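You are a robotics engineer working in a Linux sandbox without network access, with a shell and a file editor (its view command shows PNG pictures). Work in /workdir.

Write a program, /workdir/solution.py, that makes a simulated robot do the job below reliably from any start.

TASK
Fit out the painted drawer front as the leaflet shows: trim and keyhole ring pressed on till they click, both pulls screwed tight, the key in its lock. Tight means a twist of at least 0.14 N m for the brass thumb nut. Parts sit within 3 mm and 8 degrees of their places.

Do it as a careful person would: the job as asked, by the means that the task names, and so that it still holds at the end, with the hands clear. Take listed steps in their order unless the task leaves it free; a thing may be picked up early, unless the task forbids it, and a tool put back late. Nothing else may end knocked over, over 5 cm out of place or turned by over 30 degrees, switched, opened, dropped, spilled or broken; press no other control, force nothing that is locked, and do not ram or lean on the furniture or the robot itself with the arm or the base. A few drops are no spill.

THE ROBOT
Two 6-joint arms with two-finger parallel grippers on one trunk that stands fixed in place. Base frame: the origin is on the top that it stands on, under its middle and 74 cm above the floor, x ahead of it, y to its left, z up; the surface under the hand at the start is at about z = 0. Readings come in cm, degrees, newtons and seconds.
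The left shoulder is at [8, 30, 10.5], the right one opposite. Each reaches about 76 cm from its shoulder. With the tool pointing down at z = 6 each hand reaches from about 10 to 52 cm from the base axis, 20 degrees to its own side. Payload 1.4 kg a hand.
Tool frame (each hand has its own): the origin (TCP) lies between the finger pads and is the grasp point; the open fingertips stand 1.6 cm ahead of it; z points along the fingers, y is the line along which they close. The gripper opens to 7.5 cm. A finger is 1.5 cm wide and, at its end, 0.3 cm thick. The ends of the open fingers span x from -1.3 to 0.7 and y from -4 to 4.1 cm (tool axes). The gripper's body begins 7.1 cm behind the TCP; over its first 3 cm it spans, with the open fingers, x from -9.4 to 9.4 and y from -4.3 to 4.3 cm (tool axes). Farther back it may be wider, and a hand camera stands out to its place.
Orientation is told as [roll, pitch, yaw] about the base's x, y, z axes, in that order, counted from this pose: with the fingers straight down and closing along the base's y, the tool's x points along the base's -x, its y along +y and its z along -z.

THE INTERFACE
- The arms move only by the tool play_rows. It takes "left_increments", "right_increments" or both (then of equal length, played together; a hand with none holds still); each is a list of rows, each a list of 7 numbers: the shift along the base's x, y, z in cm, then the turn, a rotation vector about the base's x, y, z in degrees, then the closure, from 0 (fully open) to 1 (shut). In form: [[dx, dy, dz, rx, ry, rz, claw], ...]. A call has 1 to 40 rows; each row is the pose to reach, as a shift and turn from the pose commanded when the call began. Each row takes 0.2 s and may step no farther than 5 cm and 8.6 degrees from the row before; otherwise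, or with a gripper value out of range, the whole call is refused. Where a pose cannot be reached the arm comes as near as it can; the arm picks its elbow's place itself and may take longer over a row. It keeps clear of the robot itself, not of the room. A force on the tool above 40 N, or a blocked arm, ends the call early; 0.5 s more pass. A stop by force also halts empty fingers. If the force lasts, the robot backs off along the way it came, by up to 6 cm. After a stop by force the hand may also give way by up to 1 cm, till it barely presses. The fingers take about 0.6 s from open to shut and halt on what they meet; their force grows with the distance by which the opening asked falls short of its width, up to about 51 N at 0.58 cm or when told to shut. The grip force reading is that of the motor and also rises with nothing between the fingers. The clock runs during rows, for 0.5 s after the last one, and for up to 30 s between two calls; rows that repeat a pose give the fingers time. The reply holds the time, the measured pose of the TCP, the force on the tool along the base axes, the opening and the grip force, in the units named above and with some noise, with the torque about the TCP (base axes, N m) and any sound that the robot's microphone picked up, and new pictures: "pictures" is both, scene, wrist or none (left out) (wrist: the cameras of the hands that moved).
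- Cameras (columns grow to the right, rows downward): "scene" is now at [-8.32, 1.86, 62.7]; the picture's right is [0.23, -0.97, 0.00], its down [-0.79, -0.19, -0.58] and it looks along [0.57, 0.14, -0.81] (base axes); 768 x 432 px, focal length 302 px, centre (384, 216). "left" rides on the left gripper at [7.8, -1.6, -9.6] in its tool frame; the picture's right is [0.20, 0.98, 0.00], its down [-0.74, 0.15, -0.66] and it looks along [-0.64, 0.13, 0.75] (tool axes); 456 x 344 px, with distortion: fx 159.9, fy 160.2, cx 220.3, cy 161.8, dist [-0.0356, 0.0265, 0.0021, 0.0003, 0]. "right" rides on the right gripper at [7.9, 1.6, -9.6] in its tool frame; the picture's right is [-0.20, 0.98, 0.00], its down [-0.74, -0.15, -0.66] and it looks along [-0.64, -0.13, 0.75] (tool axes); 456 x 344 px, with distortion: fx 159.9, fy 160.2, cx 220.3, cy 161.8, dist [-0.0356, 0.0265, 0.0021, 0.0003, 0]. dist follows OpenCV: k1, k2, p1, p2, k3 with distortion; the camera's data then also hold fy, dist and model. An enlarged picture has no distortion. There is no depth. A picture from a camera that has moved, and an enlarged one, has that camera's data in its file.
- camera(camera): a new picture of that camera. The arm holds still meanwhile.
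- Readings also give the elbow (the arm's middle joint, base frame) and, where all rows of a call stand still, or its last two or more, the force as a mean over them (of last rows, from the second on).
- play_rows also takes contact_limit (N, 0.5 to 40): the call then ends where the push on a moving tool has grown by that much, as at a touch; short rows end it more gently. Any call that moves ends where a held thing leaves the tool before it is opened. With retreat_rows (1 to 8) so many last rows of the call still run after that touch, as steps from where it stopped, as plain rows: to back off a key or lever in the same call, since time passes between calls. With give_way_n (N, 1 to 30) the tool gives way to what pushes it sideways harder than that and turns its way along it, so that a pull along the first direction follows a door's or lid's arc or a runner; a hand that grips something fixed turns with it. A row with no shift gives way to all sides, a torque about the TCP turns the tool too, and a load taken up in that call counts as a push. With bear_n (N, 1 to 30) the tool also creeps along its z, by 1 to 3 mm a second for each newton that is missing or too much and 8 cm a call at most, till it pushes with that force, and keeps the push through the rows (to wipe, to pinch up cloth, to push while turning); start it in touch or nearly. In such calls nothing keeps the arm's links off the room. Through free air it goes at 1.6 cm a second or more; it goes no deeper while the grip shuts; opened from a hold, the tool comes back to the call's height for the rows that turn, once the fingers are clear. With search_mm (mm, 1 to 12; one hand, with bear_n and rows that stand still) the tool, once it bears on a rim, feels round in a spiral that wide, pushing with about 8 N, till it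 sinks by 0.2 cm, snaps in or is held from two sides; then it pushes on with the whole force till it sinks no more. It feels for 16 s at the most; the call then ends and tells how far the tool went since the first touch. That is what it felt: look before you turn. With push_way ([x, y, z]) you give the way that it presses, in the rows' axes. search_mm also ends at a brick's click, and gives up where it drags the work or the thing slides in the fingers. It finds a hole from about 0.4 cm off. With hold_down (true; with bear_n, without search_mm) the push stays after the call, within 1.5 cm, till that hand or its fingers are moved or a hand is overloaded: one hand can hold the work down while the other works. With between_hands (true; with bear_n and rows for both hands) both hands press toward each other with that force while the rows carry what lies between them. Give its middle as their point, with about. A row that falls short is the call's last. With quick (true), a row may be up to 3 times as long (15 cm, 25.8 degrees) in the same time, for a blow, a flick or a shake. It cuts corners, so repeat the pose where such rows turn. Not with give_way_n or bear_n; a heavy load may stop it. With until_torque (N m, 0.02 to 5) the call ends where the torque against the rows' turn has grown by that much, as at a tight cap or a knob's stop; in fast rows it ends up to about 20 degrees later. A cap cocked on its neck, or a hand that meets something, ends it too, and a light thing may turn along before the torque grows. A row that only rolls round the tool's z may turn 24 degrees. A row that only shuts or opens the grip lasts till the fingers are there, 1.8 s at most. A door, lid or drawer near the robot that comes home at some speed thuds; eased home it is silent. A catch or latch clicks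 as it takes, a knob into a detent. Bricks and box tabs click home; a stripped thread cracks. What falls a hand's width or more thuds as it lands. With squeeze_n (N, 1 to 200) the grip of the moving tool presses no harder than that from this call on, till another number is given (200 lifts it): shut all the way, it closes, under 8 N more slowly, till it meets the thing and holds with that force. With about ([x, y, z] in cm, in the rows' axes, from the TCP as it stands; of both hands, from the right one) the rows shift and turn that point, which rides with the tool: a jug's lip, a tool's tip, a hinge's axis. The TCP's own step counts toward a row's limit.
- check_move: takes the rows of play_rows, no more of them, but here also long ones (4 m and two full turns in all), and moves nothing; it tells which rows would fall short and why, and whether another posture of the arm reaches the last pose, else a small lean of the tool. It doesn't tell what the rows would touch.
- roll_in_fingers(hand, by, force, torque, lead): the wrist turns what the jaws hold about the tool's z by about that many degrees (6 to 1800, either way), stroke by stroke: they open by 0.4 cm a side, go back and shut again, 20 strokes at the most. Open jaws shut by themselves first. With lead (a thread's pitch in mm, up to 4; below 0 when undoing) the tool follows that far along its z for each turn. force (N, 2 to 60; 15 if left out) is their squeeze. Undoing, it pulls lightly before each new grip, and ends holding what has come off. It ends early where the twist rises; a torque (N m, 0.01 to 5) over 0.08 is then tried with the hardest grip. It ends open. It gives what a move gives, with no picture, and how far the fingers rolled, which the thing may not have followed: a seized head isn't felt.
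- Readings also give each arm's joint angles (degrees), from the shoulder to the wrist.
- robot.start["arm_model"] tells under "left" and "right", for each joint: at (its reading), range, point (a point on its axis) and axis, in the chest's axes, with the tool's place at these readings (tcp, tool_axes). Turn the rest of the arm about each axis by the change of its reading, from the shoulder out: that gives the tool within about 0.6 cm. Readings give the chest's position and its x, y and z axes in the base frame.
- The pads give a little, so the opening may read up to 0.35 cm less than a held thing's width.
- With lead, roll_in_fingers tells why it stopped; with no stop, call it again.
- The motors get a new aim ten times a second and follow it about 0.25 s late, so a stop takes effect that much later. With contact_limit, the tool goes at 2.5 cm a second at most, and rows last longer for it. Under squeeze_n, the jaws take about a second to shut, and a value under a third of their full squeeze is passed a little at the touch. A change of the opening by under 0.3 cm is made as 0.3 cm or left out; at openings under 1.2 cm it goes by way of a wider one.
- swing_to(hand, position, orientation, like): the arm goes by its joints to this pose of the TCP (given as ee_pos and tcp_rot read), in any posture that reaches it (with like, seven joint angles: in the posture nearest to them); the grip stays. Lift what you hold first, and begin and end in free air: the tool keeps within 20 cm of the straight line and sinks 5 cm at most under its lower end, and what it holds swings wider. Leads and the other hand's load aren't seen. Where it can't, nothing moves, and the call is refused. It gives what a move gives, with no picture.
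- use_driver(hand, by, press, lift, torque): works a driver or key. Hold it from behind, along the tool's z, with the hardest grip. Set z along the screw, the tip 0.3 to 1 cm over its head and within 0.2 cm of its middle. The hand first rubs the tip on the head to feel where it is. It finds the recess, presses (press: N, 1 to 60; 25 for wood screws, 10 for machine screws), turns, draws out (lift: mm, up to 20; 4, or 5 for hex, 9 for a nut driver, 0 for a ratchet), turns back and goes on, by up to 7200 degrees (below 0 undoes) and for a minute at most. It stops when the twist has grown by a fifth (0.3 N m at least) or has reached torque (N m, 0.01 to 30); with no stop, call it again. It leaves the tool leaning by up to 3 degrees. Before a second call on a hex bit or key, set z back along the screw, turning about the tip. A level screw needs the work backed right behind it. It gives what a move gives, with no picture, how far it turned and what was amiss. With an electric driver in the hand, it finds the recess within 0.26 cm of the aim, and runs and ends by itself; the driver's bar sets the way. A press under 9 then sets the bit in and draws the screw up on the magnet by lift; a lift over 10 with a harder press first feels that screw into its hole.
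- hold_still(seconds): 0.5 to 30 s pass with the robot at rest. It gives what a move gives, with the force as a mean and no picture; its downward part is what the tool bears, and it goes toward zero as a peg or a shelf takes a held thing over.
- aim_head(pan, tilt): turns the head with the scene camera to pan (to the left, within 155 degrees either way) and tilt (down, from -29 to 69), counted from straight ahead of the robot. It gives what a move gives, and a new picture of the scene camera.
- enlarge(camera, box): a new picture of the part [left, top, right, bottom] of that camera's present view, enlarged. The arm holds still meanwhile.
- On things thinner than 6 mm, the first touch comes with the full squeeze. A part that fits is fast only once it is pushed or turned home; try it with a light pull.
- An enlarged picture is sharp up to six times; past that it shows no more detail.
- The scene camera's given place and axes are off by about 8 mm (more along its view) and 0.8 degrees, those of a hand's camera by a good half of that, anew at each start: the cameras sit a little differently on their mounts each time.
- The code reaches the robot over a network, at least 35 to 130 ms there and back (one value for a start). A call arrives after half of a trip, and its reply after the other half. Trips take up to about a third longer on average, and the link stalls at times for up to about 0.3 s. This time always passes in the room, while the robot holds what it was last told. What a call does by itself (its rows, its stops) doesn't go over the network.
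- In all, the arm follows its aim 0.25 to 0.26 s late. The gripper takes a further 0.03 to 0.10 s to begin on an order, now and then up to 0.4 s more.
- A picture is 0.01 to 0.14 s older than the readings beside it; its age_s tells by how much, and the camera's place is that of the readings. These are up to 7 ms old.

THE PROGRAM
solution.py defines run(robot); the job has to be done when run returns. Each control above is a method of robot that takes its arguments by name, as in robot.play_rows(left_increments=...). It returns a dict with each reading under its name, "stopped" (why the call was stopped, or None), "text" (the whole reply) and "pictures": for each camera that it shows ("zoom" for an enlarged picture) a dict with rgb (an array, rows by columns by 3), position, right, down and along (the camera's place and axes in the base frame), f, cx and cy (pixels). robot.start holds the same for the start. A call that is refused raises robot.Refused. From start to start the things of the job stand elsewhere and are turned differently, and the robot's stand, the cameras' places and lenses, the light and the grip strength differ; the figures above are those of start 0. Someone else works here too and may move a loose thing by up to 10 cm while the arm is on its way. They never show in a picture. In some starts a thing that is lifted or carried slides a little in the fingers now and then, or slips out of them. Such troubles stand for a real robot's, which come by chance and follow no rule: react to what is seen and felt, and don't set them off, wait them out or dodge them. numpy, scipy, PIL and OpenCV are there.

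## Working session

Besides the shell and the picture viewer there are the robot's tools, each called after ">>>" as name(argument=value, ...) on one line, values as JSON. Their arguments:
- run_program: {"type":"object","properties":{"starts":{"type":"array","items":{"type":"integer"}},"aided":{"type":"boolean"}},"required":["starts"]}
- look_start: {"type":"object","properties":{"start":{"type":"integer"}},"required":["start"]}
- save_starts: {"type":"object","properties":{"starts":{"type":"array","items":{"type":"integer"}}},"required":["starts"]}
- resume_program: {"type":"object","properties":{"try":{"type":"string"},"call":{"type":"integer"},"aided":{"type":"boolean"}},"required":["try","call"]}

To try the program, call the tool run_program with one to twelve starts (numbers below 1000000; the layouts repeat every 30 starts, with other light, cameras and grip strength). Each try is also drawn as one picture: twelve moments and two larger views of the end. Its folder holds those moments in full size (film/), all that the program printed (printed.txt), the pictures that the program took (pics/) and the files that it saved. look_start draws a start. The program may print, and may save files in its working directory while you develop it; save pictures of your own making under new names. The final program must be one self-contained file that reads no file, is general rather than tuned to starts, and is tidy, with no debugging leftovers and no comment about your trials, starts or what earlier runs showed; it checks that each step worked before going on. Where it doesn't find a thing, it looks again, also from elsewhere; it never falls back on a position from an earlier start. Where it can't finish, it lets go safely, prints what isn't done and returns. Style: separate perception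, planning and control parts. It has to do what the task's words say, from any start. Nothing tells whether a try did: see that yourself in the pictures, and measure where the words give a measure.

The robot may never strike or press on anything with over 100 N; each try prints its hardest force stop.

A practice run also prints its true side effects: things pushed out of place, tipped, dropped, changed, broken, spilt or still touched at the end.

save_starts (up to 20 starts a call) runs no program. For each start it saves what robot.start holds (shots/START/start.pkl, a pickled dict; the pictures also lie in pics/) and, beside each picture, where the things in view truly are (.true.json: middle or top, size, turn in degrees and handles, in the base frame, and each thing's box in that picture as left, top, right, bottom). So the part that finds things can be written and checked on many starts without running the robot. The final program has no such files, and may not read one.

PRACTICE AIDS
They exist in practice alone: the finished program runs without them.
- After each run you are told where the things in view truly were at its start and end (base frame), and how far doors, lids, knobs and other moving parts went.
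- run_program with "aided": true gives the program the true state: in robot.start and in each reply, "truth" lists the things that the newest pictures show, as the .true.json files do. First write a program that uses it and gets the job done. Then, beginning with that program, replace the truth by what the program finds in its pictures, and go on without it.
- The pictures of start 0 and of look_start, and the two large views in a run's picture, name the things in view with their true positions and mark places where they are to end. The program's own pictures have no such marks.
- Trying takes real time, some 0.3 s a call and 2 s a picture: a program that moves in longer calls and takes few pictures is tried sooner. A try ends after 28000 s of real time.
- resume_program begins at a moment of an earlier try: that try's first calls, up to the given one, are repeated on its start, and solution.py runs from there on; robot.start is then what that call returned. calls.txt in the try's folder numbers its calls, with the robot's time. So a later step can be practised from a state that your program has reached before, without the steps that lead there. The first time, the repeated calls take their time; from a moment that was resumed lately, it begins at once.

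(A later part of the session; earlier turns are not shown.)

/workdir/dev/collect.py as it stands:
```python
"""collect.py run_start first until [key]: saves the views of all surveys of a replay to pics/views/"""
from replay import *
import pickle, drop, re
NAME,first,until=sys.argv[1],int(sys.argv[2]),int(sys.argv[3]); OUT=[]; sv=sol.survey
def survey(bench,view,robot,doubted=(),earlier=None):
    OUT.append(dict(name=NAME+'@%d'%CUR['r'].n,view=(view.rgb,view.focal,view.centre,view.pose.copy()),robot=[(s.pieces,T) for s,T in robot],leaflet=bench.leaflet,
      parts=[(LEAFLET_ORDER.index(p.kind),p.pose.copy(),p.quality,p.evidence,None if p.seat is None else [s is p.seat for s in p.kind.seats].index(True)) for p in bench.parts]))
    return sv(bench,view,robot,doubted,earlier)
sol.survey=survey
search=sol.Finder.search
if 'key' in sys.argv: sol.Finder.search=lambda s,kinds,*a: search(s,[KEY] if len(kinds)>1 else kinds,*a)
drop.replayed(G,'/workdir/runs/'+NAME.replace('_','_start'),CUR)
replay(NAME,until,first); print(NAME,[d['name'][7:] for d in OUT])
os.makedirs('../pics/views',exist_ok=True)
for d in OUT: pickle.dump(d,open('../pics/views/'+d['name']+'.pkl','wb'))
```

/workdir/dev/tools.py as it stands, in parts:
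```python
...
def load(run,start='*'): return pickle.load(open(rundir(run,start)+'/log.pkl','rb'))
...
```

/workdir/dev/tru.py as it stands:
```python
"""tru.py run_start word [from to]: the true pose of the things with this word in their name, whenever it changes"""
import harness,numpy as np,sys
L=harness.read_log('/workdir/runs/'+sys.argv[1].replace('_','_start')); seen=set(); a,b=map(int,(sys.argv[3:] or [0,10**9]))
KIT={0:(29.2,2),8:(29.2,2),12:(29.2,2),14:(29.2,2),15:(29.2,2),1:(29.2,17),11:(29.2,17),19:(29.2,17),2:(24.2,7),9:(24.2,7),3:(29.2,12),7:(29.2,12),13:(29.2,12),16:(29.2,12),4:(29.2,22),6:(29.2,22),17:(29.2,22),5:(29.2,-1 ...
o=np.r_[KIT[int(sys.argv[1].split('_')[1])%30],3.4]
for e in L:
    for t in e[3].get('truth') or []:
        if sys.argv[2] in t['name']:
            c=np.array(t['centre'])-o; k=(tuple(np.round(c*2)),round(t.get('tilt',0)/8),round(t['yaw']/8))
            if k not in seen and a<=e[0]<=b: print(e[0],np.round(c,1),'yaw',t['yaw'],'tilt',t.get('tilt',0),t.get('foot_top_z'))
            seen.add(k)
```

>>> run_program(starts=[20,21,22,23,24,25,26,27,28,29])

```text
start 20: the program ran to its end; ended at 1139 s after 1079 calls; force stops 0; side effects: none; picture: runs/037_start20/film.png
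truly, at the start (base frame, cm): brass back plate middle [17.0, 46.5, 2.9], turned -90.0 degrees; brass bail pull middle [23.1, 45.5, 2.2], turned -90.0 degrees; brass back plate middle [17.0, -22.5, 2.9], turned -90.0 degrees; brass bail pull middle [23.1, -21.5, 2.2], turned -90.0 degrees; drawer key middle [44.5, -26.5, 4.3], turned -90.0 degrees; long moulding middle [38.8, 12.0, 2.1], turned -90.0 degrees; short moulding middle [35.0, 41.0, 2.1], turned -90.0 degrees; left carved leaf middle [32.3, 50.5, 2.0], turned -90.0 degrees; corner rosette middle [45.6, 36.6, 2.1], turned 179.0 degrees; corner rosette middle [42.2, 45.7, 2.1], turned -89.0 degrees; brass thumb nut middle [38.6, 35.0, 2.6], turned 19.0 degrees; brass thumb nut middle [26.0, 53.9, 2.6], turned 112.0 degrees; long moulding middle [43.6, 12.0, 2.1], turned -90.0 degrees; short moulding middle [7.0, -12.8, 0.7], turned 52.0 degrees; right carved leaf middle [32.3, -26.5, 2.0], turned -90.0 degrees; corner rosette middle [43.5, -13.0, 2.1], turned -90.0 degrees
truly, at the end (base frame, cm): brass back plate middle [25.7, 25.4, 4.1], turned -91.0 degrees; brass bail pull middle [23.6, 25.4, 4.2], turned -90.0 degrees; brass back plate middle [25.7, -1.6, 4.1], turned -90.0 degrees; brass bail pull middle [23.5, -1.5, 4.2], turned -90.0 degrees; drawer key middle [24.7, 11.8, 5.1], turned 90.0 degrees; long moulding middle [17.0, 11.9, 4.1], turned -90.0 degrees; short moulding middle [24.1, 34.0, 4.1], turned -90.0 degrees; left carved leaf middle [24.7, 16.4, 4.1], turned -90.0 degrees; corner rosette middle [31.2, 34.0, 4.1], turned -90.0 degrees; corner rosette middle [17.0, 34.0, 4.1], turned -180.0 degrees; brass thumb nut middle [25.7, 22.2, 5.7], turned 122.0 degrees; brass thumb nut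 middle [25.7, 28.6, 5.7], turned -154.0 degrees; long moulding middle [31.2, 11.9, 4.1], turned -90.0 degrees; short moulding middle [24.1, -10.2, 4.1], turned -91.0 degrees; right carved leaf middle [24.7, 7.5, 4.1], turned -90.0 degrees; corner rosette middle [31.2, -10.2, 4.1], turned -90.0 degrees
Setback: the keyhole ring has moved
The drawer front is fitted out.

start 21: the program ran to its end; ended at 1486 s after 1305 calls; force stops 0; side effects: none; picture: runs/037_start21/film.png
truly, at the start (base frame, cm): brass back plate middle [22.0, 16.5, 2.9], turned -90.0 degrees; brass bail pull middle [28.1, 15.5, 2.2], turned -90.0 degrees; brass back plate middle [22.0, -52.5, 2.9], turned -90.0 degrees; brass bail pull middle [28.1, -51.5, 2.2], turned -90.0 degrees; drawer key middle [49.5, -56.5, 4.3], turned -90.0 degrees; long moulding middle [43.8, -18.0, 2.1], turned -90.0 degrees; short moulding middle [40.0, 11.0, 2.1], turned -90.0 degrees; left carved leaf middle [36.6, 19.8, 2.0], turned -102.0 degrees; corner rosette middle [52.8, 7.0, 1.5], turned -169.0 degrees; corner rosette middle [49.3, 13.5, 2.1], turned -90.0 degrees; brass thumb nut middle [44.5, 15.5, 2.6], turned 90.0 degrees; brass thumb nut middle [43.6, 6.2, 2.6], turned -96.0 degrees; long moulding middle [48.6, -18.0, 2.1], turned -90.0 degrees; short moulding middle [12.7, -52.6, 0.7], turned -72.0 degrees; right carved leaf middle [37.9, -55.0, 2.0], turned -164.0 degrees; corner rosette middle [47.7, -42.0, 2.1], turned -104.0 degrees
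truly, at the end (base frame, cm): brass back plate middle [30.8, -4.6, 4.1], turned -90.0 degrees; brass bail pull middle [28.6, -4.6, 4.2], turned -90.0 degrees; brass back plate middle [30.7, -31.6, 4.1], turned -90.0 degrees; brass bail pull middle [28.6, -31.6, 4.2], turned -90.0 degrees; drawer key middle [29.5, -18.2, 5.1], turned 89.0 degrees; long moulding middle [22.1, -18.1, 4.1], turned -90.0 degrees; short moulding middle [29.2, 4.0, 4.1], turned -90.0 degrees; left carved leaf middle [29.7, -13.6, 4.1], turned -90.0 degrees; corner rosette middle [22.1, 4.0, 4.1], turned -90.0 degrees; corner rosette middle [36.3, 4.0, 4.1], turned -135.0 degrees; brass thumb nut middle [30.8, -7.8, 5.7], turned -110.0 degrees; brass thumb nut middle [30.8, -1.4, 5.7], turned -43.0 degrees; long moulding middle [36.3, -18.1, 4.1], turned -90.0 degrees; short moulding middle [29.1, -40.2, 4.1], turned -90.0 degrees; right carved leaf middle [29.7, -22.5, 4.1], turned -90.0 degrees; corner rosette middle [36.2, -40.2, 4.1], turned -88.0 degrees
Setback: the fingers have missed the rosette
Setback: stopped in row 3 (left hand): the held thing left the tool; the commanded pose is now the measured one
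The drawer front is fitted out.

start 22: the program ran to its end; ended at 1539 s after 1263 calls; force stops 0; side effects: none; picture: runs/037_start22/film.png
truly, at the start (base frame, cm): brass back plate middle [17.0, 51.5, 2.9], turned -90.0 degrees; brass bail pull middle [23.1, 50.5, 2.2], turned -90.0 degrees; brass back plate middle [17.0, -17.5, 2.9], turned -90.0 degrees; brass bail pull middle [23.1, -16.5, 2.2], turned -90.0 degrees; drawer key middle [44.5, -21.5, 4.3], turned -90.0 degrees; long moulding middle [38.8, 17.0, 2.1], turned -90.0 degrees; short moulding middle [35.0, 46.0, 2.1], turned -90.0 degrees; left carved leaf middle [30.5, 56.2, 2.0], turned 170.0 degrees; corner rosette middle [41.8, 40.3, 2.1], turned 76.0 degrees; corner rosette middle [47.2, 48.5, 1.7], turned -88.0 degrees; brass thumb nut middle [39.5, 50.5, 2.6], turned 90.0 degrees; brass thumb nut middle [41.3, 61.5, 1.1], turned 5.0 degrees; long moulding middle [43.6, 17.0, 2.1], turned -90.0 degrees; short moulding middle [35.0, -12.0, 2.1], turned -90.0 degrees; right carved leaf middle [33.4, -22.8, 2.0], turned -92.0 degrees; corner rosette middle [44.5, -7.5, 2.1], turned 64.0 degrees
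truly, at the end (base frame, cm): brass back plate middle [25.8, 30.4, 4.1], turned -90.0 degrees; brass bail pull middle [23.6, 30.4, 4.2], turned -90.0 degrees; brass back plate middle [25.8, 3.6, 4.1], turned -90.0 degrees; brass bail pull middle [23.6, 3.5, 4.2], turned -90.0 degrees; drawer key middle [24.5, 17.0, 5.1], turned -90.0 degrees; long moulding middle [17.1, 17.0, 4.1], turned -90.0 degrees; short moulding middle [24.1, 39.1, 4.1], turned -90.0 degrees; left carved leaf middle [24.7, 21.5, 4.1], turned -90.0 degrees; corner rosette middle [31.2, 39.1, 4.1], turned 90.0 degrees; corner rosette middle [17.0, 39.1, 4.1], turned 46.0 degrees; brass thumb nut middle [25.7, 27.3, 5.7], turned -126.0 degrees; brass thumb nut middle [25.8, 0.3, 5.7], turned -159.0 degrees; long moulding middle [31.3, 17.0, 4.1], turned -90.0 degrees; short moulding middle [24.2, -5.1, 4.1], turned -90.0 degrees; right carved leaf middle [24.7, 12.6, 4.1], turned -89.0 degrees; corner rosette middle [17.1, -5.1, 4.1], turned 136.0 degrees
The drawer front is fitted out.

start 23: the program ran to its end; ended at 1587 s after 1311 calls; force stops 0; side effects: none; picture: runs/037_start23/film.png
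truly, at the start (base frame, cm): brass back plate middle [17.0, 56.5, 2.9], turned -90.0 degrees; brass bail pull middle [23.1, 55.5, 2.2], turned -90.0 degrees; brass back plate middle [17.0, -12.5, 2.9], turned -90.0 degrees; brass bail pull middle [23.1, -11.5, 2.2], turned -90.0 degrees; drawer key middle [44.5, -16.5, 4.3], turned -90.0 degrees; long moulding middle [38.8, 22.0, 2.1], turned -90.0 degrees; short moulding middle [35.0, 51.0, 2.1], turned -90.0 degrees; left carved leaf middle [32.3, 60.5, 2.0], turned -90.0 degrees; corner rosette middle [47.2, 46.5, 1.7], turned -98.0 degrees; corner rosette middle [46.2, 52.7, 2.1], turned 158.0 degrees; brass thumb nut middle [39.9, 57.7, 2.6], turned 31.0 degrees; brass thumb nut middle [25.2, 67.4, 0.9], turned -142.0 degrees; long moulding middle [43.6, 22.0, 2.1], turned -90.0 degrees; short moulding middle [9.7, 8.7, 0.7], turned 37.0 degrees; right carved leaf middle [32.9, -15.4, 2.0], turned -112.0 degrees; corner rosette middle [43.5, -3.0, 2.1], turned -90.0 degrees
truly, at the end (base frame, cm): brass back plate middle [25.8, 35.4, 4.1], turned -89.0 degrees; brass bail pull middle [23.7, 35.4, 4.2], turned -90.0 degrees; brass back plate middle [25.8, 8.5, 4.1], turned -90.0 degrees; brass bail pull middle [23.5, 8.6, 4.2], turned -90.0 degrees; drawer key middle [24.5, 21.8, 5.1], turned -91.0 degrees; long moulding middle [17.0, 22.0, 4.1], turned -90.0 degrees; short moulding middle [24.1, 44.1, 4.1], turned -90.0 degrees; left carved leaf middle [24.7, 26.4, 4.1], turned -90.0 degrees; corner rosette middle [31.2, 44.1, 4.1], turned -45.0 degrees; corner rosette middle [17.0, 44.1, 4.1], turned -90.0 degrees; brass thumb nut middle [25.7, 38.7, 5.7], turned -171.0 degrees; brass thumb nut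 middle [25.7, 5.3, 5.7], turned 16.0 degrees; long moulding middle [31.2, 22.0, 4.1], turned -90.0 degrees; short moulding middle [24.1, -0.1, 4.1], turned 90.0 degrees; right carved leaf middle [24.7, 17.5, 4.1], turned -90.0 degrees; corner rosette middle [31.2, -0.1, 4.1], turned -135.0 degrees
Setback: stopped in row 3 (left hand): the held thing left the tool; the commanded pose is now the measured one
Setback: the rosette isn't where it was seen
Setback: the fingers have missed the rosette
Setback: stopped in row 4 (left hand): the held thing left the tool; the commanded pose is now the measured one
Setback: stopped in row 7 (left hand): the held thing left the tool; the commanded pose is now the measured one
The drawer front is fitted out.

start 24: the program ran to its end; ended at 1644 s after 1320 calls; force stops 0; side effects: none; picture: runs/037_start24/film.png
truly, at the start (base frame, cm): brass back plate middle [22.0, 51.5, 2.9], turned -90.0 degrees; brass bail pull middle [28.1, 50.5, 2.2], turned -90.0 degrees; brass back plate middle [22.0, -17.5, 2.9], turned -90.0 degrees; brass bail pull middle [28.1, -16.5, 2.2], turned -90.0 degrees; drawer key middle [49.5, -21.5, 4.3], turned -90.0 degrees; long moulding middle [43.8, 17.0, 2.1], turned -90.0 degrees; short moulding middle [42.6, 46.5, 2.1], turned -177.0 degrees; left carved leaf middle [37.3, 55.5, 2.0], turned -90.0 degrees; corner rosette middle [48.5, 42.0, 2.1], turned -90.0 degrees; corner rosette middle [49.3, 48.5, 2.1], turned -90.0 degrees; brass thumb nut middle [52.8, 40.9, 1.2], turned 70.0 degrees; brass thumb nut middle [44.5, 56.0, 2.6], turned 90.0 degrees; long moulding middle [48.6, 17.0, 2.1], turned -90.0 degrees; short moulding middle [33.5, -10.0, 2.1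], turned 90.0 degrees; right carved leaf middle [37.3, -21.5, 2.0], turned -90.0 degrees; corner rosette middle [46.6, -7.6, 2.1], turned 131.0 degrees
truly, at the end (base frame, cm): brass back plate middle [30.8, 30.5, 4.1], turned -90.0 degrees; brass bail pull middle [28.7, 30.4, 4.2], turned -90.0 degrees; brass back plate middle [30.8, 3.6, 4.1], turned -90.0 degrees; brass bail pull middle [28.7, 3.5, 4.2], turned -90.0 degrees; drawer key middle [29.5, 16.9, 5.1], turned -90.0 degrees; long moulding middle [22.0, 17.0, 4.1], turned -90.0 degrees; short moulding middle [29.1, 39.1, 4.1], turned 90.0 degrees; left carved leaf middle [29.7, 21.5, 4.1], turned -90.0 degrees; corner rosette middle [36.2, 39.1, 4.1], turned -135.0 degrees; corner rosette middle [22.0, 39.1, 4.1], turned 46.0 degrees; brass thumb nut middle [30.7, 27.3, 5.7], turned -172.0 degrees; brass thumb nut middle [30.7, 33.7, 5.7], turned -58.0 degrees; long moulding middle [36.2, 17.0, 4.1], turned -90.0 degrees; short moulding middle [29.2, -5.1, 4.1], turned 90.0 degrees; right carved leaf middle [29.7, 12.6, 4.1], turned -90.0 degrees; corner rosette middle [22.1, -5.1, 4.1], turned -180.0 degrees
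Setback: the rosette has moved
Setback: stopped in row 3 (left hand): the held thing left the tool; the commanded pose is now the measured one
Setback: stopped in row 3 (left hand): the held thing left the tool; the commanded pose is now the measured one
The drawer front is fitted out.

start 25: the program ran to its end; ended at 1972 s after 1719 calls; force stops 0; side effects: none; picture: runs/037_start25/film.png
truly, at the start (base frame, cm): brass back plate middle [22.0, 36.5, 2.9], turned -90.0 degrees; brass bail pull middle [28.1, 35.5, 2.2], turned -90.0 degrees; brass back plate middle [22.0, -32.5, 2.9], turned -90.0 degrees; brass bail pull middle [28.1, -31.5, 2.2], turned -90.0 degrees; drawer key middle [49.5, -36.5, 4.3], turned -90.0 degrees; long moulding middle [43.8, 2.0, 2.1], turned -90.0 degrees; left carved leaf middle [36.4, 42.3, 2.0], turned 113.0 degrees; corner rosette middle [39.9, 30.6, 2.1], turned -109.0 degrees; corner rosette middle [50.5, 35.0, 2.1], turned 154.0 degrees; brass thumb nut middle [52.8, 28.5, 1.2], turned 100.0 degrees; brass thumb nut middle [28.0, 45.2, 1.2], turned 134.0 degrees; long moulding middle [48.6, 2.0, 2.1], turned -90.0 degrees; short moulding middle [13.7, -13.1, 0.7], turned 11.0 degrees; right carved leaf middle [36.7, -38.5, 2.0], turned 135.0 degrees; corner rosette middle [43.4, -23.6, 2.1], turned -151.0 degrees; corner rosette middle [49.4, -22.5, 2.1], turned -50.0 degrees
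truly, at the end (base frame, cm): brass back plate middle [30.7, 15.4, 4.1], turned -90.0 degrees; brass bail pull middle [28.6, 15.4, 4.2], turned -90.0 degrees; brass back plate middle [30.8, -11.6, 4.1], turned -90.0 degrees; brass bail pull middle [28.7, -11.6, 4.2], turned -90.0 degrees; drawer key middle [29.5, 1.8, 5.1], turned 90.0 degrees; long moulding middle [22.1, 1.9, 4.1], turned -90.0 degrees; short moulding middle [29.1, 24.0, 4.1], turned -90.0 degrees; left carved leaf middle [29.7, 6.4, 4.1], turned -90.0 degrees; corner rosette middle [36.2, 24.0, 4.1], turned -90.0 degrees; corner rosette middle [22.0, 24.0, 4.1], turned -180.0 degrees; brass thumb nut middle [30.7, 12.2, 5.7], turned -171.0 degrees; brass thumb nut middle [30.7, 18.6, 5.7], turned 147.0 degrees; long moulding middle [36.3, 1.9, 4.1], turned -90.0 degrees; short moulding middle [29.2, -20.2, 4.1], turned -90.0 degrees; right carved leaf middle [29.7, -2.5, 4.1], turned -90.0 degrees; corner rosette middle [36.3, -20.2, 4.1], turned -179.0 degrees
Setback: stopped in row 6 (left hand): the held thing left the tool; the commanded pose is now the measured one
Setback: the short moulding isn't where it was seen
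Setback: the fingers have missed the short moulding
The drawer front is fitted out.

start 26: the program ran to its end; ended at 1253 s after 1110 calls; force stops 0; side effects: none; picture: runs/037_start26/film.png
truly, at the start (base frame, cm): brass back plate middle [17.0, 56.5, 2.9], turned -90.0 degrees; brass bail pull middle [23.1, 55.5, 2.2], turned -90.0 degrees; brass back plate middle [17.0, -12.5, 2.9], turned -90.0 degrees; brass bail pull middle [23.1, -11.5, 2.2], turned -90.0 degrees; drawer key middle [44.5, -16.5, 4.3], turned -90.0 degrees; long moulding middle [39.6, 21.0, 2.1], turned -91.0 degrees; short moulding middle [35.0, 51.0, 2.1], turned -90.0 degrees; left carved leaf middle [32.3, 60.5, 2.0], turned -90.0 degrees; corner rosette middle [40.1, 59.7, 2.1], turned 179.0 degrees; corner rosette middle [46.0, 54.5, 2.1], turned 149.0 degrees; brass thumb nut middle [37.5, 45.0, 2.6], turned 25.0 degrees; brass thumb nut middle [22.7, 63.9, 2.6], turned -105.0 degrees; long moulding middle [43.6, 22.0, 2.1], turned -90.0 degrees; short moulding middle [10.7, 6.9, 0.7], turned 159.0 degrees; right carved leaf middle [33.3, -18.2, 2.0], turned 24.0 degrees; corner rosette middle [43.5, -3.0, 2.1], turned -90.0 degrees
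truly, at the end (base frame, cm): brass back plate middle [25.8, 35.3, 4.1], turned -89.0 degrees; brass bail pull middle [23.7, 35.4, 4.2], turned -90.0 degrees; brass back plate middle [25.7, 8.5, 4.1], turned -90.0 degrees; brass bail pull middle [23.6, 8.5, 4.2], turned -90.0 degrees; drawer key middle [24.5, 21.8, 5.1], turned -90.0 degrees; long moulding middle [31.2, 21.9, 4.1], turned -90.0 degrees; short moulding middle [24.1, 44.0, 4.1], turned -90.0 degrees; left carved leaf middle [24.7, 26.4, 4.1], turned -90.0 degrees; corner rosette middle [17.0, 44.0, 4.1], turned -45.0 degrees; corner rosette middle [31.2, 44.0, 4.1], turned -180.0 degrees; brass thumb nut middle [25.7, 32.2, 5.7], turned 160.0 degrees; brass thumb nut middle [25.7, 38.6, 5.7], turned -61.0 degrees; long moulding middle [17.0, 21.9, 4.1], turned -90.0 degrees; short moulding middle [24.1, -0.2, 4.1], turned -90.0 degrees; right carved leaf middle [24.7, 17.5, 4.1], turned -90.0 degrees; corner rosette middle [31.2, -0.2, 4.1], turned -90.0 degrees
Setback: the fingers have missed the thumb nut
The drawer front is fitted out.

start 27: the program ran to its end; ended at 1332 s after 1175 calls; force stops 0; side effects: none; picture: runs/037_start27/film.png
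truly, at the start (base frame, cm): brass back plate middle [22.0, 36.5, 2.9], turned -90.0 degrees; brass bail pull middle [28.1, 35.5, 2.2], turned -90.0 degrees; brass back plate middle [22.0, -32.5, 2.9], turned -90.0 degrees; brass bail pull middle [28.1, -31.5, 2.2], turned -90.0 degrees; drawer key middle [49.5, -36.5, 4.3], turned -90.0 degrees; long moulding middle [43.8, 2.0, 2.1], turned -90.0 degrees; short moulding middle [40.0, 31.0, 2.1], turned -90.0 degrees; left carved leaf middle [37.3, 40.5, 2.0], turned -90.0 degrees; corner rosette middle [48.5, 27.0, 2.1], turned -90.0 degrees; corner rosette middle [49.3, 33.5, 2.1], turned -90.0 degrees; brass thumb nut middle [44.5, 35.5, 2.6], turned 90.0 degrees; brass thumb nut middle [44.5, 41.0, 2.6], turned 90.0 degrees; long moulding middle [48.6, 2.0, 2.1], turned -90.0 degrees; short moulding middle [12.9, -9.8, 0.7], turned 38.0 degrees; right carved leaf middle [37.3, -36.5, 2.0], turned -90.0 degrees; corner rosette middle [50.6, -23.0, 2.1], turned -171.0 degrees
truly, at the end (base frame, cm): brass back plate middle [30.7, 15.4, 4.1], turned -90.0 degrees; brass bail pull middle [28.5, 15.4, 4.2], turned -90.0 degrees; brass back plate middle [30.8, -11.6, 4.1], turned 90.0 degrees; brass bail pull middle [28.7, -11.6, 4.2], turned -90.0 degrees; drawer key middle [29.5, 2.1, 5.1], turned 90.0 degrees; long moulding middle [36.2, 2.0, 4.1], turned -90.0 degrees; short moulding middle [29.1, 24.1, 4.1], turned -90.0 degrees; left carved leaf middle [29.7, 6.4, 4.1], turned -90.0 degrees; corner rosette middle [36.2, 24.1, 4.1], turned -90.0 degrees; corner rosette middle [22.0, 24.1, 4.1], turned -90.0 degrees; brass thumb nut middle [30.7, 12.3, 5.7], turned 165.0 degrees; brass thumb nut middle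 [30.7, 18.7, 5.7], turned -124.0 degrees; long moulding middle [22.0, 2.0, 4.1], turned -90.0 degrees; short moulding middle [29.1, -20.1, 4.1], turned -90.0 degrees; right carved leaf middle [29.7, -2.5, 4.1], turned -90.0 degrees; corner rosette middle [22.0, -20.1, 4.1], turned 180.0 degrees
Setback: stopped in row 3 (left hand): the held thing left the tool; the commanded pose is now the measured one
Setback: stopped in row 3 (left hand): the held thing left the tool; the commanded pose is now the measured one
Setback: stopped in row 3 (left hand): the held thing left the tool; the commanded pose is now the measured one
Setback: stopped in row 3 (right hand): the held thing left the tool; the commanded pose is now the measured one
The drawer front is fitted out.

start 28: the program ran to its end; ended at 1631 s after 1394 calls; force stops 0; side effects: none; picture: runs/037_start28/film.png
truly, at the start (base frame, cm): brass back plate middle [22.0, 56.5, 2.9], turned -90.0 degrees; brass bail pull middle [28.1, 55.5, 2.2], turned -90.0 degrees; brass back plate middle [22.0, -12.5, 2.9], turned -90.0 degrees; brass bail pull middle [28.1, -11.5, 2.2], turned -90.0 degrees; drawer key middle [49.5, -16.5, 4.3], turned -90.0 degrees; long moulding middle [43.8, 22.0, 2.1], turned -90.0 degrees; short moulding middle [40.0, 51.0, 2.1], turned -90.0 degrees; left carved leaf middle [37.3, 60.5, 2.0], turned -90.0 degrees; corner rosette middle [48.5, 47.0, 2.1], turned -90.0 degrees; corner rosette middle [49.3, 53.5, 2.1], turned -90.0 degrees; brass thumb nut middle [44.5, 55.5, 2.6], turned 90.0 degrees; brass thumb nut middle [27.8, 63.3, 2.6], turned 3.0 degrees; long moulding middle [48.6, 22.0, 2.1], turned -90.0 degrees; short moulding middle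 [13.6, -7.5, 0.7], turned 160.0 degrees; right carved leaf middle [37.3, -16.5, 2.0], turned -90.0 degrees; corner rosette middle [45.1, -11.2, 2.1], turned -168.0 degrees
truly, at the end (base frame, cm): brass back plate middle [30.8, 35.4, 4.1], turned -90.0 degrees; brass bail pull middle [28.8, 35.4, 4.2], turned -90.0 degrees; brass back plate middle [30.8, 8.5, 4.1], turned -90.0 degrees; brass bail pull middle [28.7, 8.5, 4.2], turned -90.0 degrees; drawer key middle [29.8, 21.9, 5.1], turned -90.0 degrees; long moulding middle [22.2, 21.9, 4.1], turned -90.0 degrees; short moulding middle [29.3, 44.0, 4.1], turned -90.0 degrees; left carved leaf middle [29.8, 26.4, 4.1], turned -90.0 degrees; corner rosette middle [36.4, 44.0, 4.1], turned -90.0 degrees; corner rosette middle [22.2, 44.0, 4.1], turned -89.0 degrees; brass thumb nut middle [30.9, 32.2, 5.7], turned -83.0 degrees; brass thumb nut middle [30.9, 38.6, 5.7], turned -149.0 degrees; long moulding middle [36.4, 21.9, 4.1], turned -90.0 degrees; short moulding middle [29.3, -0.2, 4.1], turned 90.0 degrees; right carved leaf middle [29.8, 17.5, 4.1], turned -90.0 degrees; corner rosette middle [36.4, -0.2, 4.1], turned -180.0 degrees
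Setback: the key can't be lined up with its place
Setback: the key isn't where it was seen
Setback: the fingers have missed the key
The drawer front is fitted out.

start 29: the program ran to its end; ended at 1372 s after 1221 calls; force stops 0; side effects: none; picture: runs/037_start29/film.png
truly, at the start (base frame, cm): brass back plate middle [17.0, 56.5, 2.9], turned -90.0 degrees; brass bail pull middle [23.1, 55.5, 2.2], turned -90.0 degrees; brass back plate middle [17.0, -12.5, 2.9], turned -90.0 degrees; brass bail pull middle [23.1, -11.5, 2.2], turned -90.0 degrees; drawer key middle [44.5, -16.5, 4.3], turned -90.0 degrees; long moulding middle [38.8, 22.0, 2.1], turned -90.0 degrees; short moulding middle [35.0, 51.0, 2.1], turned -90.0 degrees; left carved leaf middle [32.3, 60.5, 2.0], turned -90.0 degrees; corner rosette middle [47.2, 46.5, 1.7], turned 160.0 degrees; corner rosette middle [45.2, 55.3, 2.1], turned -97.0 degrees; brass thumb nut middle [34.9, 55.7, 2.6], turned 79.0 degrees; brass thumb nut middle [24.3, 63.9, 2.6], turned 16.0 degrees; long moulding middle [43.6, 22.0, 2.1], turned -90.0 degrees; short moulding middle [35.0, -7.0, 2.1], turned -90.0 degrees; right carved leaf middle [33.0, -17.6, 2.0], turned -41.0 degrees; corner rosette middle [44.7, -4.0, 2.1], turned 118.0 degrees
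truly, at the end (base frame, cm): brass back plate middle [25.7, 35.5, 4.1], turned -90.0 degrees; brass bail pull middle [23.6, 35.4, 4.2], turned -90.0 degrees; brass back plate middle [25.7, 8.6, 4.1], turned -90.0 degrees; brass bail pull middle [23.5, 8.5, 4.2], turned -90.0 degrees; drawer key middle [24.5, 21.9, 5.1], turned -90.0 degrees; long moulding middle [31.2, 22.0, 4.1], turned -90.0 degrees; short moulding middle [24.1, 44.1, 4.1], turned -90.0 degrees; left carved leaf middle [24.7, 26.5, 4.1], turned -90.0 degrees; corner rosette middle [31.2, 44.1, 4.1], turned -135.0 degrees; corner rosette middle [17.0, 44.1, 4.1], turned 0.0 degrees; brass thumb nut middle [25.7, 32.3, 5.7], turned -80.0 degrees; brass thumb nut middle [25.7, 38.7, 5.7], turned 50.0 degrees; long moulding middle [17.0, 22.0, 4.1], turned -90.0 degrees; short moulding middle [24.1, -0.1, 4.1], turned -90.0 degrees; right carved leaf middle [24.7, 17.6, 4.1], turned -90.0 degrees; corner rosette middle [31.2, -0.1, 4.1], turned 45.0 degrees
The drawer front is fitted out.
```

```bash
cd /workdir; cp solution.py solution_037.py; ls runs/037_start20 runs/037_start20/film; tail -5 runs/037_start20/calls.txt | cut -c1-300; python3 -c "
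from PIL import Image; import glob
print(Image.open('runs/037_start20/film.png').size,[(f.split('/')[-1],Image.open(f).size) for f in sorted(glob.glob('runs/037_start20/film/*.png'))[-3:]])"; ls -l runs/037_start29/printed.txt --time-style=full-iso
```

```text
runs/037_start20:
calls.txt
film
film.png
pics
printed.txt
solution.py

runs/037_start20/film:
00_0s.png
01_37s.png
02_87s.png
03_130s.png
04_211s.png
05_292s.png
06_423s.png
07_564s.png
08_704s.png
09_827s.png
10_1022s.png
11_1139s.png
1075 1127.7 s play_rows
1076 1128.8 s play_rows
1077 1128.9 s enlarge
1078 1128.9 s enlarge
1079 1139.1 s play_rows
(1280, 1000) [('09_827s.png', (640, 400)), ('10_1022s.png', (640, 400)), ('11_1139s.png', (640, 400))]
-rw-r--r-- 1 agent agent 32 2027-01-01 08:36:08.414792777 +0000 runs/037_start29/printed.txt
```

View /workdir/runs/037_start25/film.png

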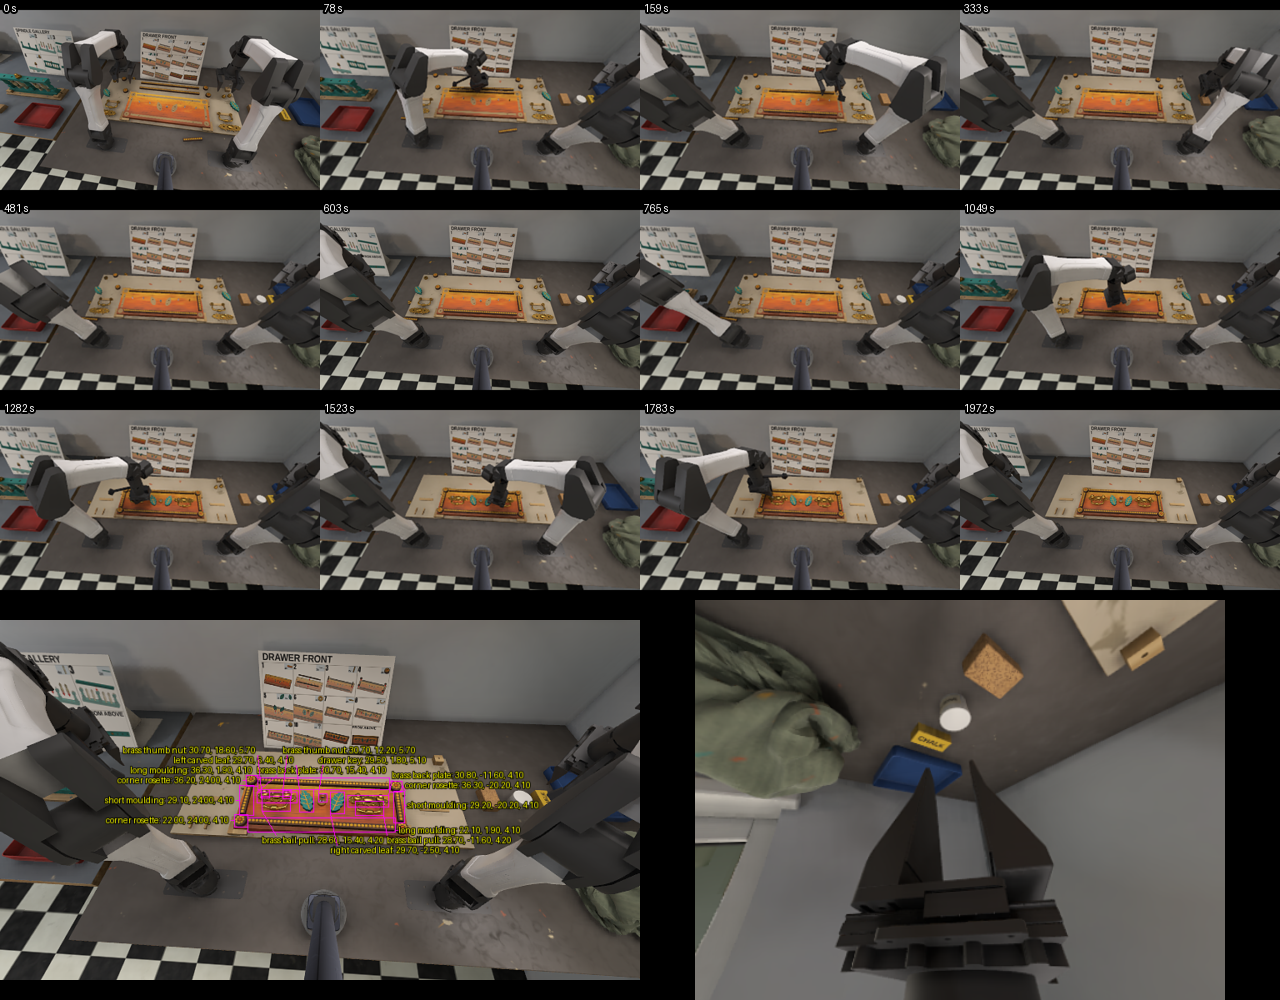

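```bash
cd /workdir; ls runs/037_start20/pics | tail -30 | grep png | tr '\n' ' '; cat runs/037_start20/pics/$(ls runs/037_start20/pics | grep json | sort -n | tail -1) | head -c 600; echo; sed -n 1,200p src/p65*.py | sed -n '1,105p'
```

```text
978_zoom.png 979_zoom.png 981_zoom.png 982_zoom.png 984_zoom.png 985_zoom.png 987_zoom.png 988_zoom.png 990_zoom.png 991_zoom.png 993_zoom.png 994_zoom.png 996_zoom.png 997_zoom.png 999_zoom.png {"position": [22.73, 0.93, 18.17], "right": [-0.9691, 0.2242, 0.102], "down": [0.2042, 0.4997, 0.8418], "along": [0.1378, 0.8367, -0.53], "f": 829.6, "cx": 216.6, "cy": 418.2, "age_s": 0.031}


# ======================================================================================
# Control: the robot's cameras and arms
# ======================================================================================

class Setback(Exception):
    """A step hasn't worked, but may be tried again."""


class Unfinished(Exception):
    """A step can't be done."""


@contextlib.contextmanager
def setback_noted():
    try:
        yield
    except Setback as setback:
        print(f"Setback: {setback}")


def camera_pose(picture):
    axes = np.transpose([picture["right"], picture["down"], picture["along"]])
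    return make_pose(Rotation.from_matrix(axes).as_matrix(), picture["position"])


def view_of(picture, pose):
    return View(picture["rgb"], picture["f"], (picture["cx"], picture["cy"]), pose)


class Link:
    """The robot's controls, its latest readings, and whether the last part pressed on has clicked."""

    def __init__(self, robot):
        self.robot, self.start, self.readings = robot, robot.start, robot.start
        self.base = np.eye(4)
        self.clicked = False

    def call(self, control, **arguments):
        try:
            reply = getattr(self.robot, control)(**arguments)
        except self.robot.Refused as refusal:
            raise Setback(f"the robot refused {control}: {refusal}") from refusal
        if "left_ee_pos" in reply:
            self.readings = reply
        for sound in re.findall("snap|click|pop", reply.get("heard") or ""):
            self.clicked = sound != "pop"
        return reply

    def picture(self, camera, low, high):
        return self.call("enlarge", camera=camera, box=[round(float(value)) for value in (*low, *high)])["pictures"]["zoom"]

    def mosaic(self, camera, lens, low, high, zoom):
        """A window of the view `lens`, put together from enlarged pictures."""
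        tile = lens.size / zoom
        counts = np.ceil((high - low) / tile - 0.05).astype(int)
        lasts = np.maximum(high - tile, 0)
        focal, centre = zoom * lens.focal, zoom * (lens.centre - low)
        rgb = np.zeros((*(zoom * (high - low))[::-1], 3), np.uint8)
        covered = np.zeros(rgb.shape[:2], np.uint8)
        for corner in itertools.product(*map(np.linspace, np.minimum(low, lasts), lasts, counts)):
            picture = self.picture(camera, corner, corner + tile)
            scale = focal / picture["f"]
            warp = np.c_[scale * np.eye(2), centre - 0.5 - scale * (np.array([picture["cx"], picture["cy"]]) - 0.5)]
            inside = cv2.warpAffine(np.ones(picture["rgb"].shape[:2], np.uint8), warp, covered.shape[::-1])
            pixels = cv2.warpAffine(picture["rgb"], warp, covered.shape[::-1], flags=cv2.INTER_CUBIC, borderMode=cv2.BORDER_REPLICATE)
            fresh = (inside > 0) | (cv2.dilate(inside, np.ones((25, 25))) > covered)
            rgb[fresh] = pixels[fresh]
            covered |= inside
        return View(rgb, focal, centre, lens.pose)


class Head:
    TILT = 56

    def __init__(self, link):
        self.link = link

    def aim(self, pan):
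        picture = self.link.call("aim_head", pan=float(pan), tilt=self.TILT)["pictures"]["scene"]
        return view_of(picture, self.link.base @ camera_pose(picture))

    def find_kit(self):
        """The kit's pose in the base frame."""
        picture = self.link.start["pictures"]["scene"]
        fits = []
        for view in itertools.chain([view_of(picture, camera_pose(picture))], map(self.aim, (0, 30, -30, 60, -60))):
            fits.append(find_kit(view))
            if fits[-1].match > 0.6:
                break
        best = max(fits, key=lambda fit: fit.match)
        if best.match < 0.35:
            raise Setback("the drawer front isn't in sight")
        return flat_pose(*best.pose[:2, 3], -TABLE_LEVEL, yaw_of(best.pose))

    def overview(self, scenery, robot):
        """A wide view and an enlarged one of the kit and the table round it, in the kit frame."""
        x, y, _ = inverse(self.link.base)[:3, 3]
        lens = self.aim(np.degrees(np.arctan2(y, x + 8)))
        view = self.link.mosaic("scene", lens, *lens.window(at_height(rectangle(26, 52, (6, 0)), TABLE_LEVEL), 0), 3)
        for coarse in (view.halved(), view):
            fit = fit_shape([coarse], scenery, np.eye(4), spread(0.8, 0.8), 14, in_front=robot, enough=0.6)
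            lens.pose = view.pose = inverse(fit.pose) @ view.pose
        return lens, view
```

```bash
cd /workdir; cat > dev/endcheck.py <<'E'
"""endcheck.py run starts...: the board, from the last enlarged head pictures of each try"""
import sys,glob,json,os,cv2,numpy as np
KIT={0:(29.2,2),8:(29.2,2),12:(29.2,2),14:(29.2,2),15:(29.2,2),1:(29.2,17),11:(29.2,17),19:(29.2,17),2:(24.2,7),9:(24.2,7),3:(29.2,12),7:(29.2,12),13:(29.2,12),16:(29.2,12),4:(29.2,22),6:(29.2,22),17:(29.2,22),5:(29.2,-18),10:(24.2,12),18:(24.2,12),
 20:(24.2,12),21:(29.2,-18),22:(24.2,17),23:(24.2,22),24:(29.2,17),25:(29.2,2),26:(24.2,22),27:(29.2,2),28:(29.2,22),29:(24.2,22)}
ims=[]
for s in map(int,sys.argv[2:]):
    fs=sorted(glob.glob(f'/workdir/runs/{sys.argv[1]}_start{s}/pics/*_zoom.json'),key=lambda f:int(os.path.basename(f).split('_')[0]))
    head=[(f,d) for f in fs for d in [json.load(open(f))] if d['position'][2]>55][-6:]
    x0,y0=KIT[s%30]; k=11.5; W,H=640,250
    u,v=np.meshgrid(np.arange(W),np.arange(H)); P=np.dstack([x0+(H/2-v)/k,y0+(W/2-u)/k,0*u+4.2]); out=np.zeros((H,W,3),np.uint8)
    for f,d in head:
        q=(P-d['position'])@np.array([d['right'],d['down'],d['along']]).T; im=cv2.imread(f[:-4]+'png')
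        a,b=(d['f']*q[...,0]/q[...,2]+d['cx']).astype(np.float32),(d['f']*q[...,1]/q[...,2]+d['cy']).astype(np.float32)
        m=(a>1)&(b>1)&(a<im.shape[1]-2)&(b<im.shape[0]-2); out[m]=cv2.remap(im,a,b,cv2.INTER_CUBIC)[m]
    cv2.putText(out,str(s),(4,18),0,.6,(255,255,255),2); ims.append(out)
if len(ims)%2: ims.append(0*ims[0])
cv2.imwrite('/workdir/pics/ends.png',np.vstack([np.hstack(ims[i:i+2]) for i in range(0,len(ims),2)]))
E
python3 dev/endcheck.py 037 20 21 22 23 24 25 26 27 28 29; grep -l "slips in the fingers" runs/037_start*/printed.txt
```

```text
(no output)
```

View /workdir/pics/ends.png

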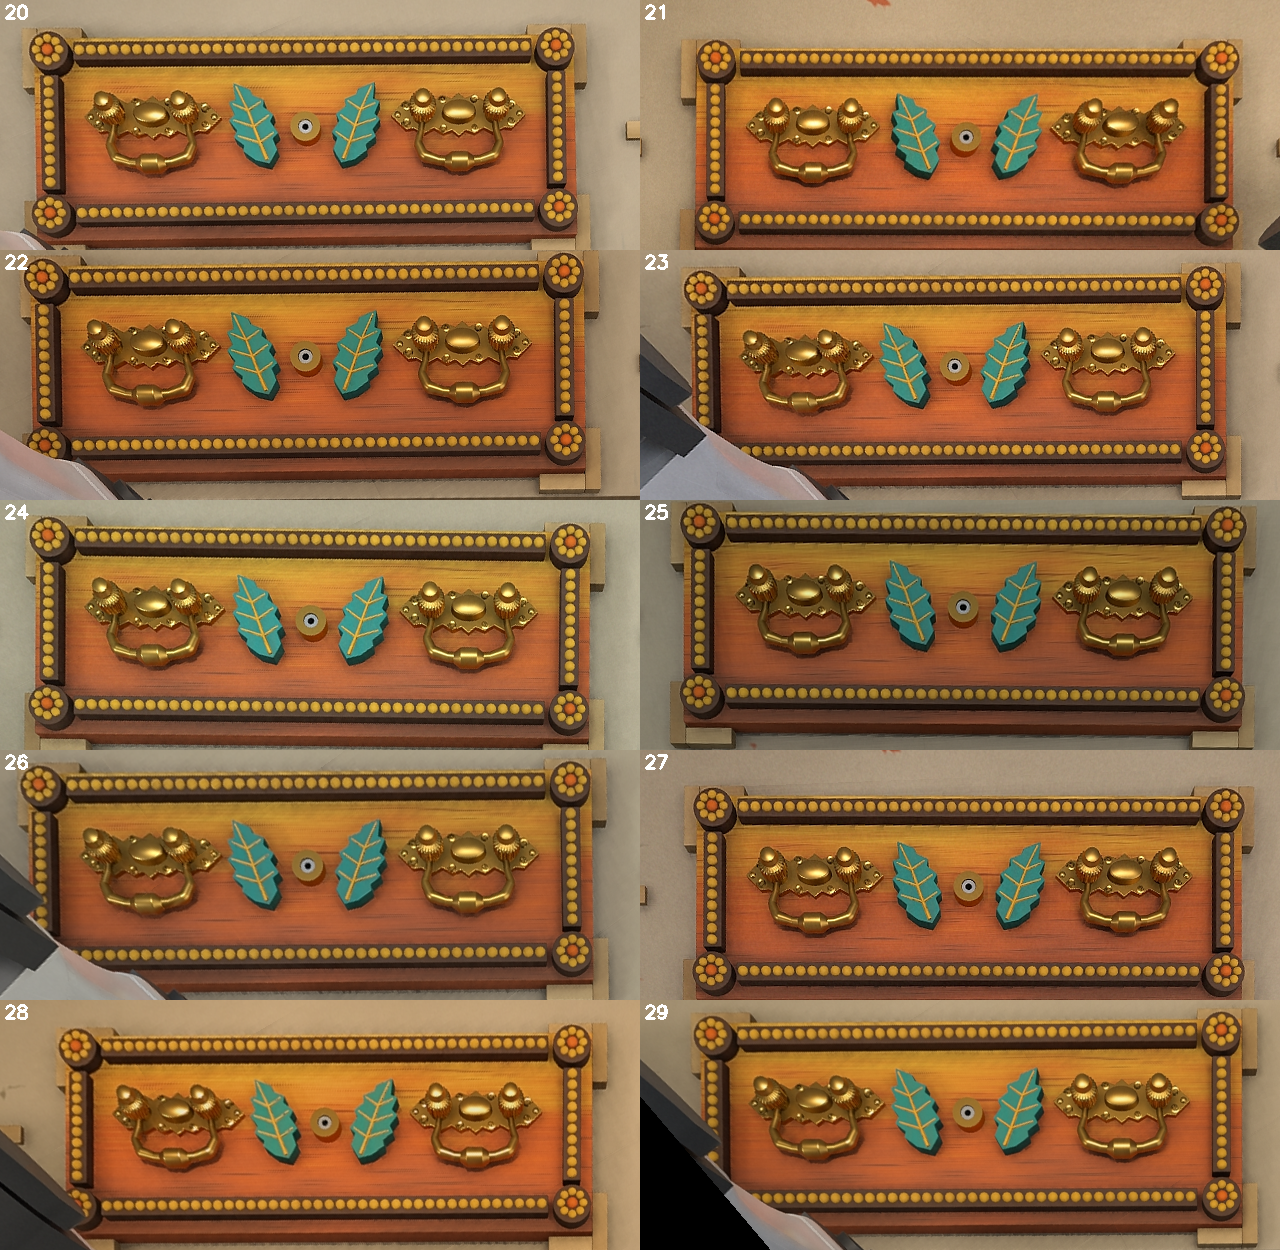

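```bash
cd /workdir/dev; for s in 94 95; do python3 tru.py 036_$s moulding | awk '$0~/tilt ([4-9][0-9]|1[0-9][0-9]) /' | cut -c1-70 | tr '\n' ';'; echo; grep -c "STOP" ../runs/036_start$s/trace.txt; done; (timeout 250 python3 collect.py 036_102 9 120) 2>&1 | tail -1; grep -n "def leaf_pieces" -B6 -A16 ../src/p25_kit.py; grep -n "LEAF" ../src/p25_kit.py | head
```

```text
55 [-5.8  0.3  4. ] yaw -90.0 tilt 49 [5.9, 8.9];179 [ 9.7 29.4  2.9] yaw -91.0 tilt 54 [5.2, 7.4];204 [ 8.4 27.8  3.2] yaw -91.0 tilt 42 [5.6, 7.7];
0
165 [10.7 27.7  3.9] yaw -89.0 tilt 55 [6.2, 8.3];190 [ 0.1 20.8  4. ] yaw -90.0 tilt 53 [6.3, 8.4];214 [-0.2 20.   3.7] yaw -86.0 tilt 52 [6.0, 8.2];240 [-0.2 21.2  5.9] yaw -89.0 tilt 55 [8.2, 10.5];
0
036_102 ['@15', '@19', '@42', '@50', '@57', '@63', '@69', '@75', '@81', '@87', '@93', '@99', '@105', '@115']
84-
85-def rosette_pieces():
86-    pieces = disc(1.69, 1.07, "walnut_side", "walnut") + bead(0.48, 1.24, 0.24, "orange")
87-    return pieces + [piece for centre in circle(0.983, count=8) for piece in bead(0.368, 1.24, 0.18, "gold", centre)]
88-
89-
90:def leaf_pieces(side):
91-    return prism(LEAF_OUTLINE * [1, side], 0, 1.11, "teal", "teal_side")
92-
93-
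94-def plate_pieces():
95-    half = np.vstack([[(1.89, 0)], PLATE_QUARTER, [(0, 6)], PLATE_QUARTER[::-1] * [-1, 1]])
96-    pieces = prism(np.vstack([half, -half]), 0, 0.47, "brass_face", "brass")
97-    for s in SIGNS:
98-        hole = circle(0.355, (0, s * EYE_SPACING))
99-        pieces += face(hole, 0.47, "bore") + face(hole, 0, "bore", -1)
100-    boss = lathe([(0.9, 0.47), (0.9, 1.15), (0.5, 1.4)], "brass_face")[0]
101-    return pieces + [Piece(boss.points * [1, 1.6, 1], boss.material, None, boss.level, 0)]
102-
103-
104-def bail_pieces():
105-    arm = np.array([(-0.7, 3.2, 0.3, 0.27), (-1.57, 3.29, 0.3, 0.28), (-2.71, 3.61, 0.3, 0.37), (-3.8, 3.1, 0.3, 0.465),
106-                    (-4.16, 1.95, 0.3, 0.385), (-4.3, 1.16, 0.3, 0.385)])
15:LEAF_SEAT = (0.555, 4.42)
16:LEAF_PEGS = ((1.3, 4.7), (-1.1, 3.8))
17:LEAF_OUTLINE = np.c_[
25:LEAFLET_LEAN = 33
40:        pieces += face((0.87 * LEAF_OUTLINE + [0.5, 4.445]) * [1, s], 0, "bare")
41:        pegs += [(x, s * y) for x, y in LEAF_PEGS]
91:    return prism(LEAF_OUTLINE * [1, side], 0, 1.11, "teal", "teal_side")
128:    return np.multiply.outer(shares, 31 * rotation(LEAFLET_LEAN * Y_AXIS)[:, 2]) + np.multiply.outer(widths, 21.2 * Y_AXIS)
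134:                  rotation(LEAFLET_LEAN * Y_AXIS) @ -X_AXIS, -8, 0) for share in np.linspace(0, 1, 41)]
```

```bash
cd /workdir; python3 - <<'E'
import glob,json,os,cv2,numpy as np
fs=sorted(glob.glob('runs/037_start25/pics/*_zoom.json'),key=lambda f:int(os.path.basename(f).split('_')[0]))
heads=[f for f in fs if json.load(open(f))['position'][2]>55]
n=[int(os.path.basename(f).split('_')[0]) for f in heads]; print(n)
def mos(group):
    k=9; W,H=1280,480; u,v=np.meshgrid(np.arange(W),np.arange(H)); P=np.dstack([29+(H/2-v)/k,2+(W/2-u)/k,0*u+1.5]); out=np.zeros((H,W,3),np.uint8)
    for f in group:
        d=json.load(open(f)); q=(P-d['position'])@np.array([d['right'],d['down'],d['along']]).T; im=cv2.imread(f[:-4]+'png')
        a,b=(d['f']*q[...,0]/q[...,2]+d['cx']).astype(np.float32),(d['f']*q[...,1]/q[...,2]+d['cy']).astype(np.float32)
        m=(a>1)&(b>1)&(a<im.shape[1]-2)&(b<im.shape[0]-2); out[m]=cv2.remap(im,a,b,cv2.INTER_CUBIC)[m]
    return out
groups=np.split(np.array(heads),np.flatnonzero(np.diff(n)>1)+1); print([ (g[0].split('/')[-1],len(g)) for g in groups])
cv2.imwrite('pics/o.png',np.vstack([mos(groups[0]),mos(groups[1])]))
E
```

```text
[5, 6, 7, 8, 149, 150, 151, 152, 227, 228, 229, 230, 250, 251, 252, 253, 284, 285, 286, 287, 307, 308, 309, 310, 352, 353, 354, 355, 381, 382, 383, 384, 404, 405, 406, 407, 432, 433, 434, 435, 460, 461, 462, 463, 487, 488, 489, 490, 492, 493, 494, 495, 575, 576, 577, 578, 602, 603, 604, 605, 650, 651, 652, 653, 668, 669, 670, 671, 696, 697, 698, 699, 1092, 1093, 1094, 1095, 1143, 1144, 1145, 1146, 1211, 1212, 1213, 1214, 1289, 1290, 1291, 1292, 1720, 1721, 1722, 1723]
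[('005_zoom.json', 4), ('149_zoom.json', 4), ('227_zoom.json', 4), ('250_zoom.json', 4), ('284_zoom.json', 4), ('307_zoom.json', 4), ('352_zoom.json', 4), ('381_zoom.json', 4), ('404_zoom.json', 4), ('432_zoom.json', 4), ('460_zoom.json', 4), ('487_zoom.json', 4), ('492_zoom.json', 4), ('575_zoom.json', 4), ('602_zoom.json', 4), ('650_zoom.json', 4), ('668_zoom.json', 4), ('696_zoom.json', 4), ('1092_zoom.json', 4), ('1143_zoom.json', 4), ('1211_zoom.json', 4), ('1289_zoom.json', 4), ('1720_zoom.json', 4)]
```

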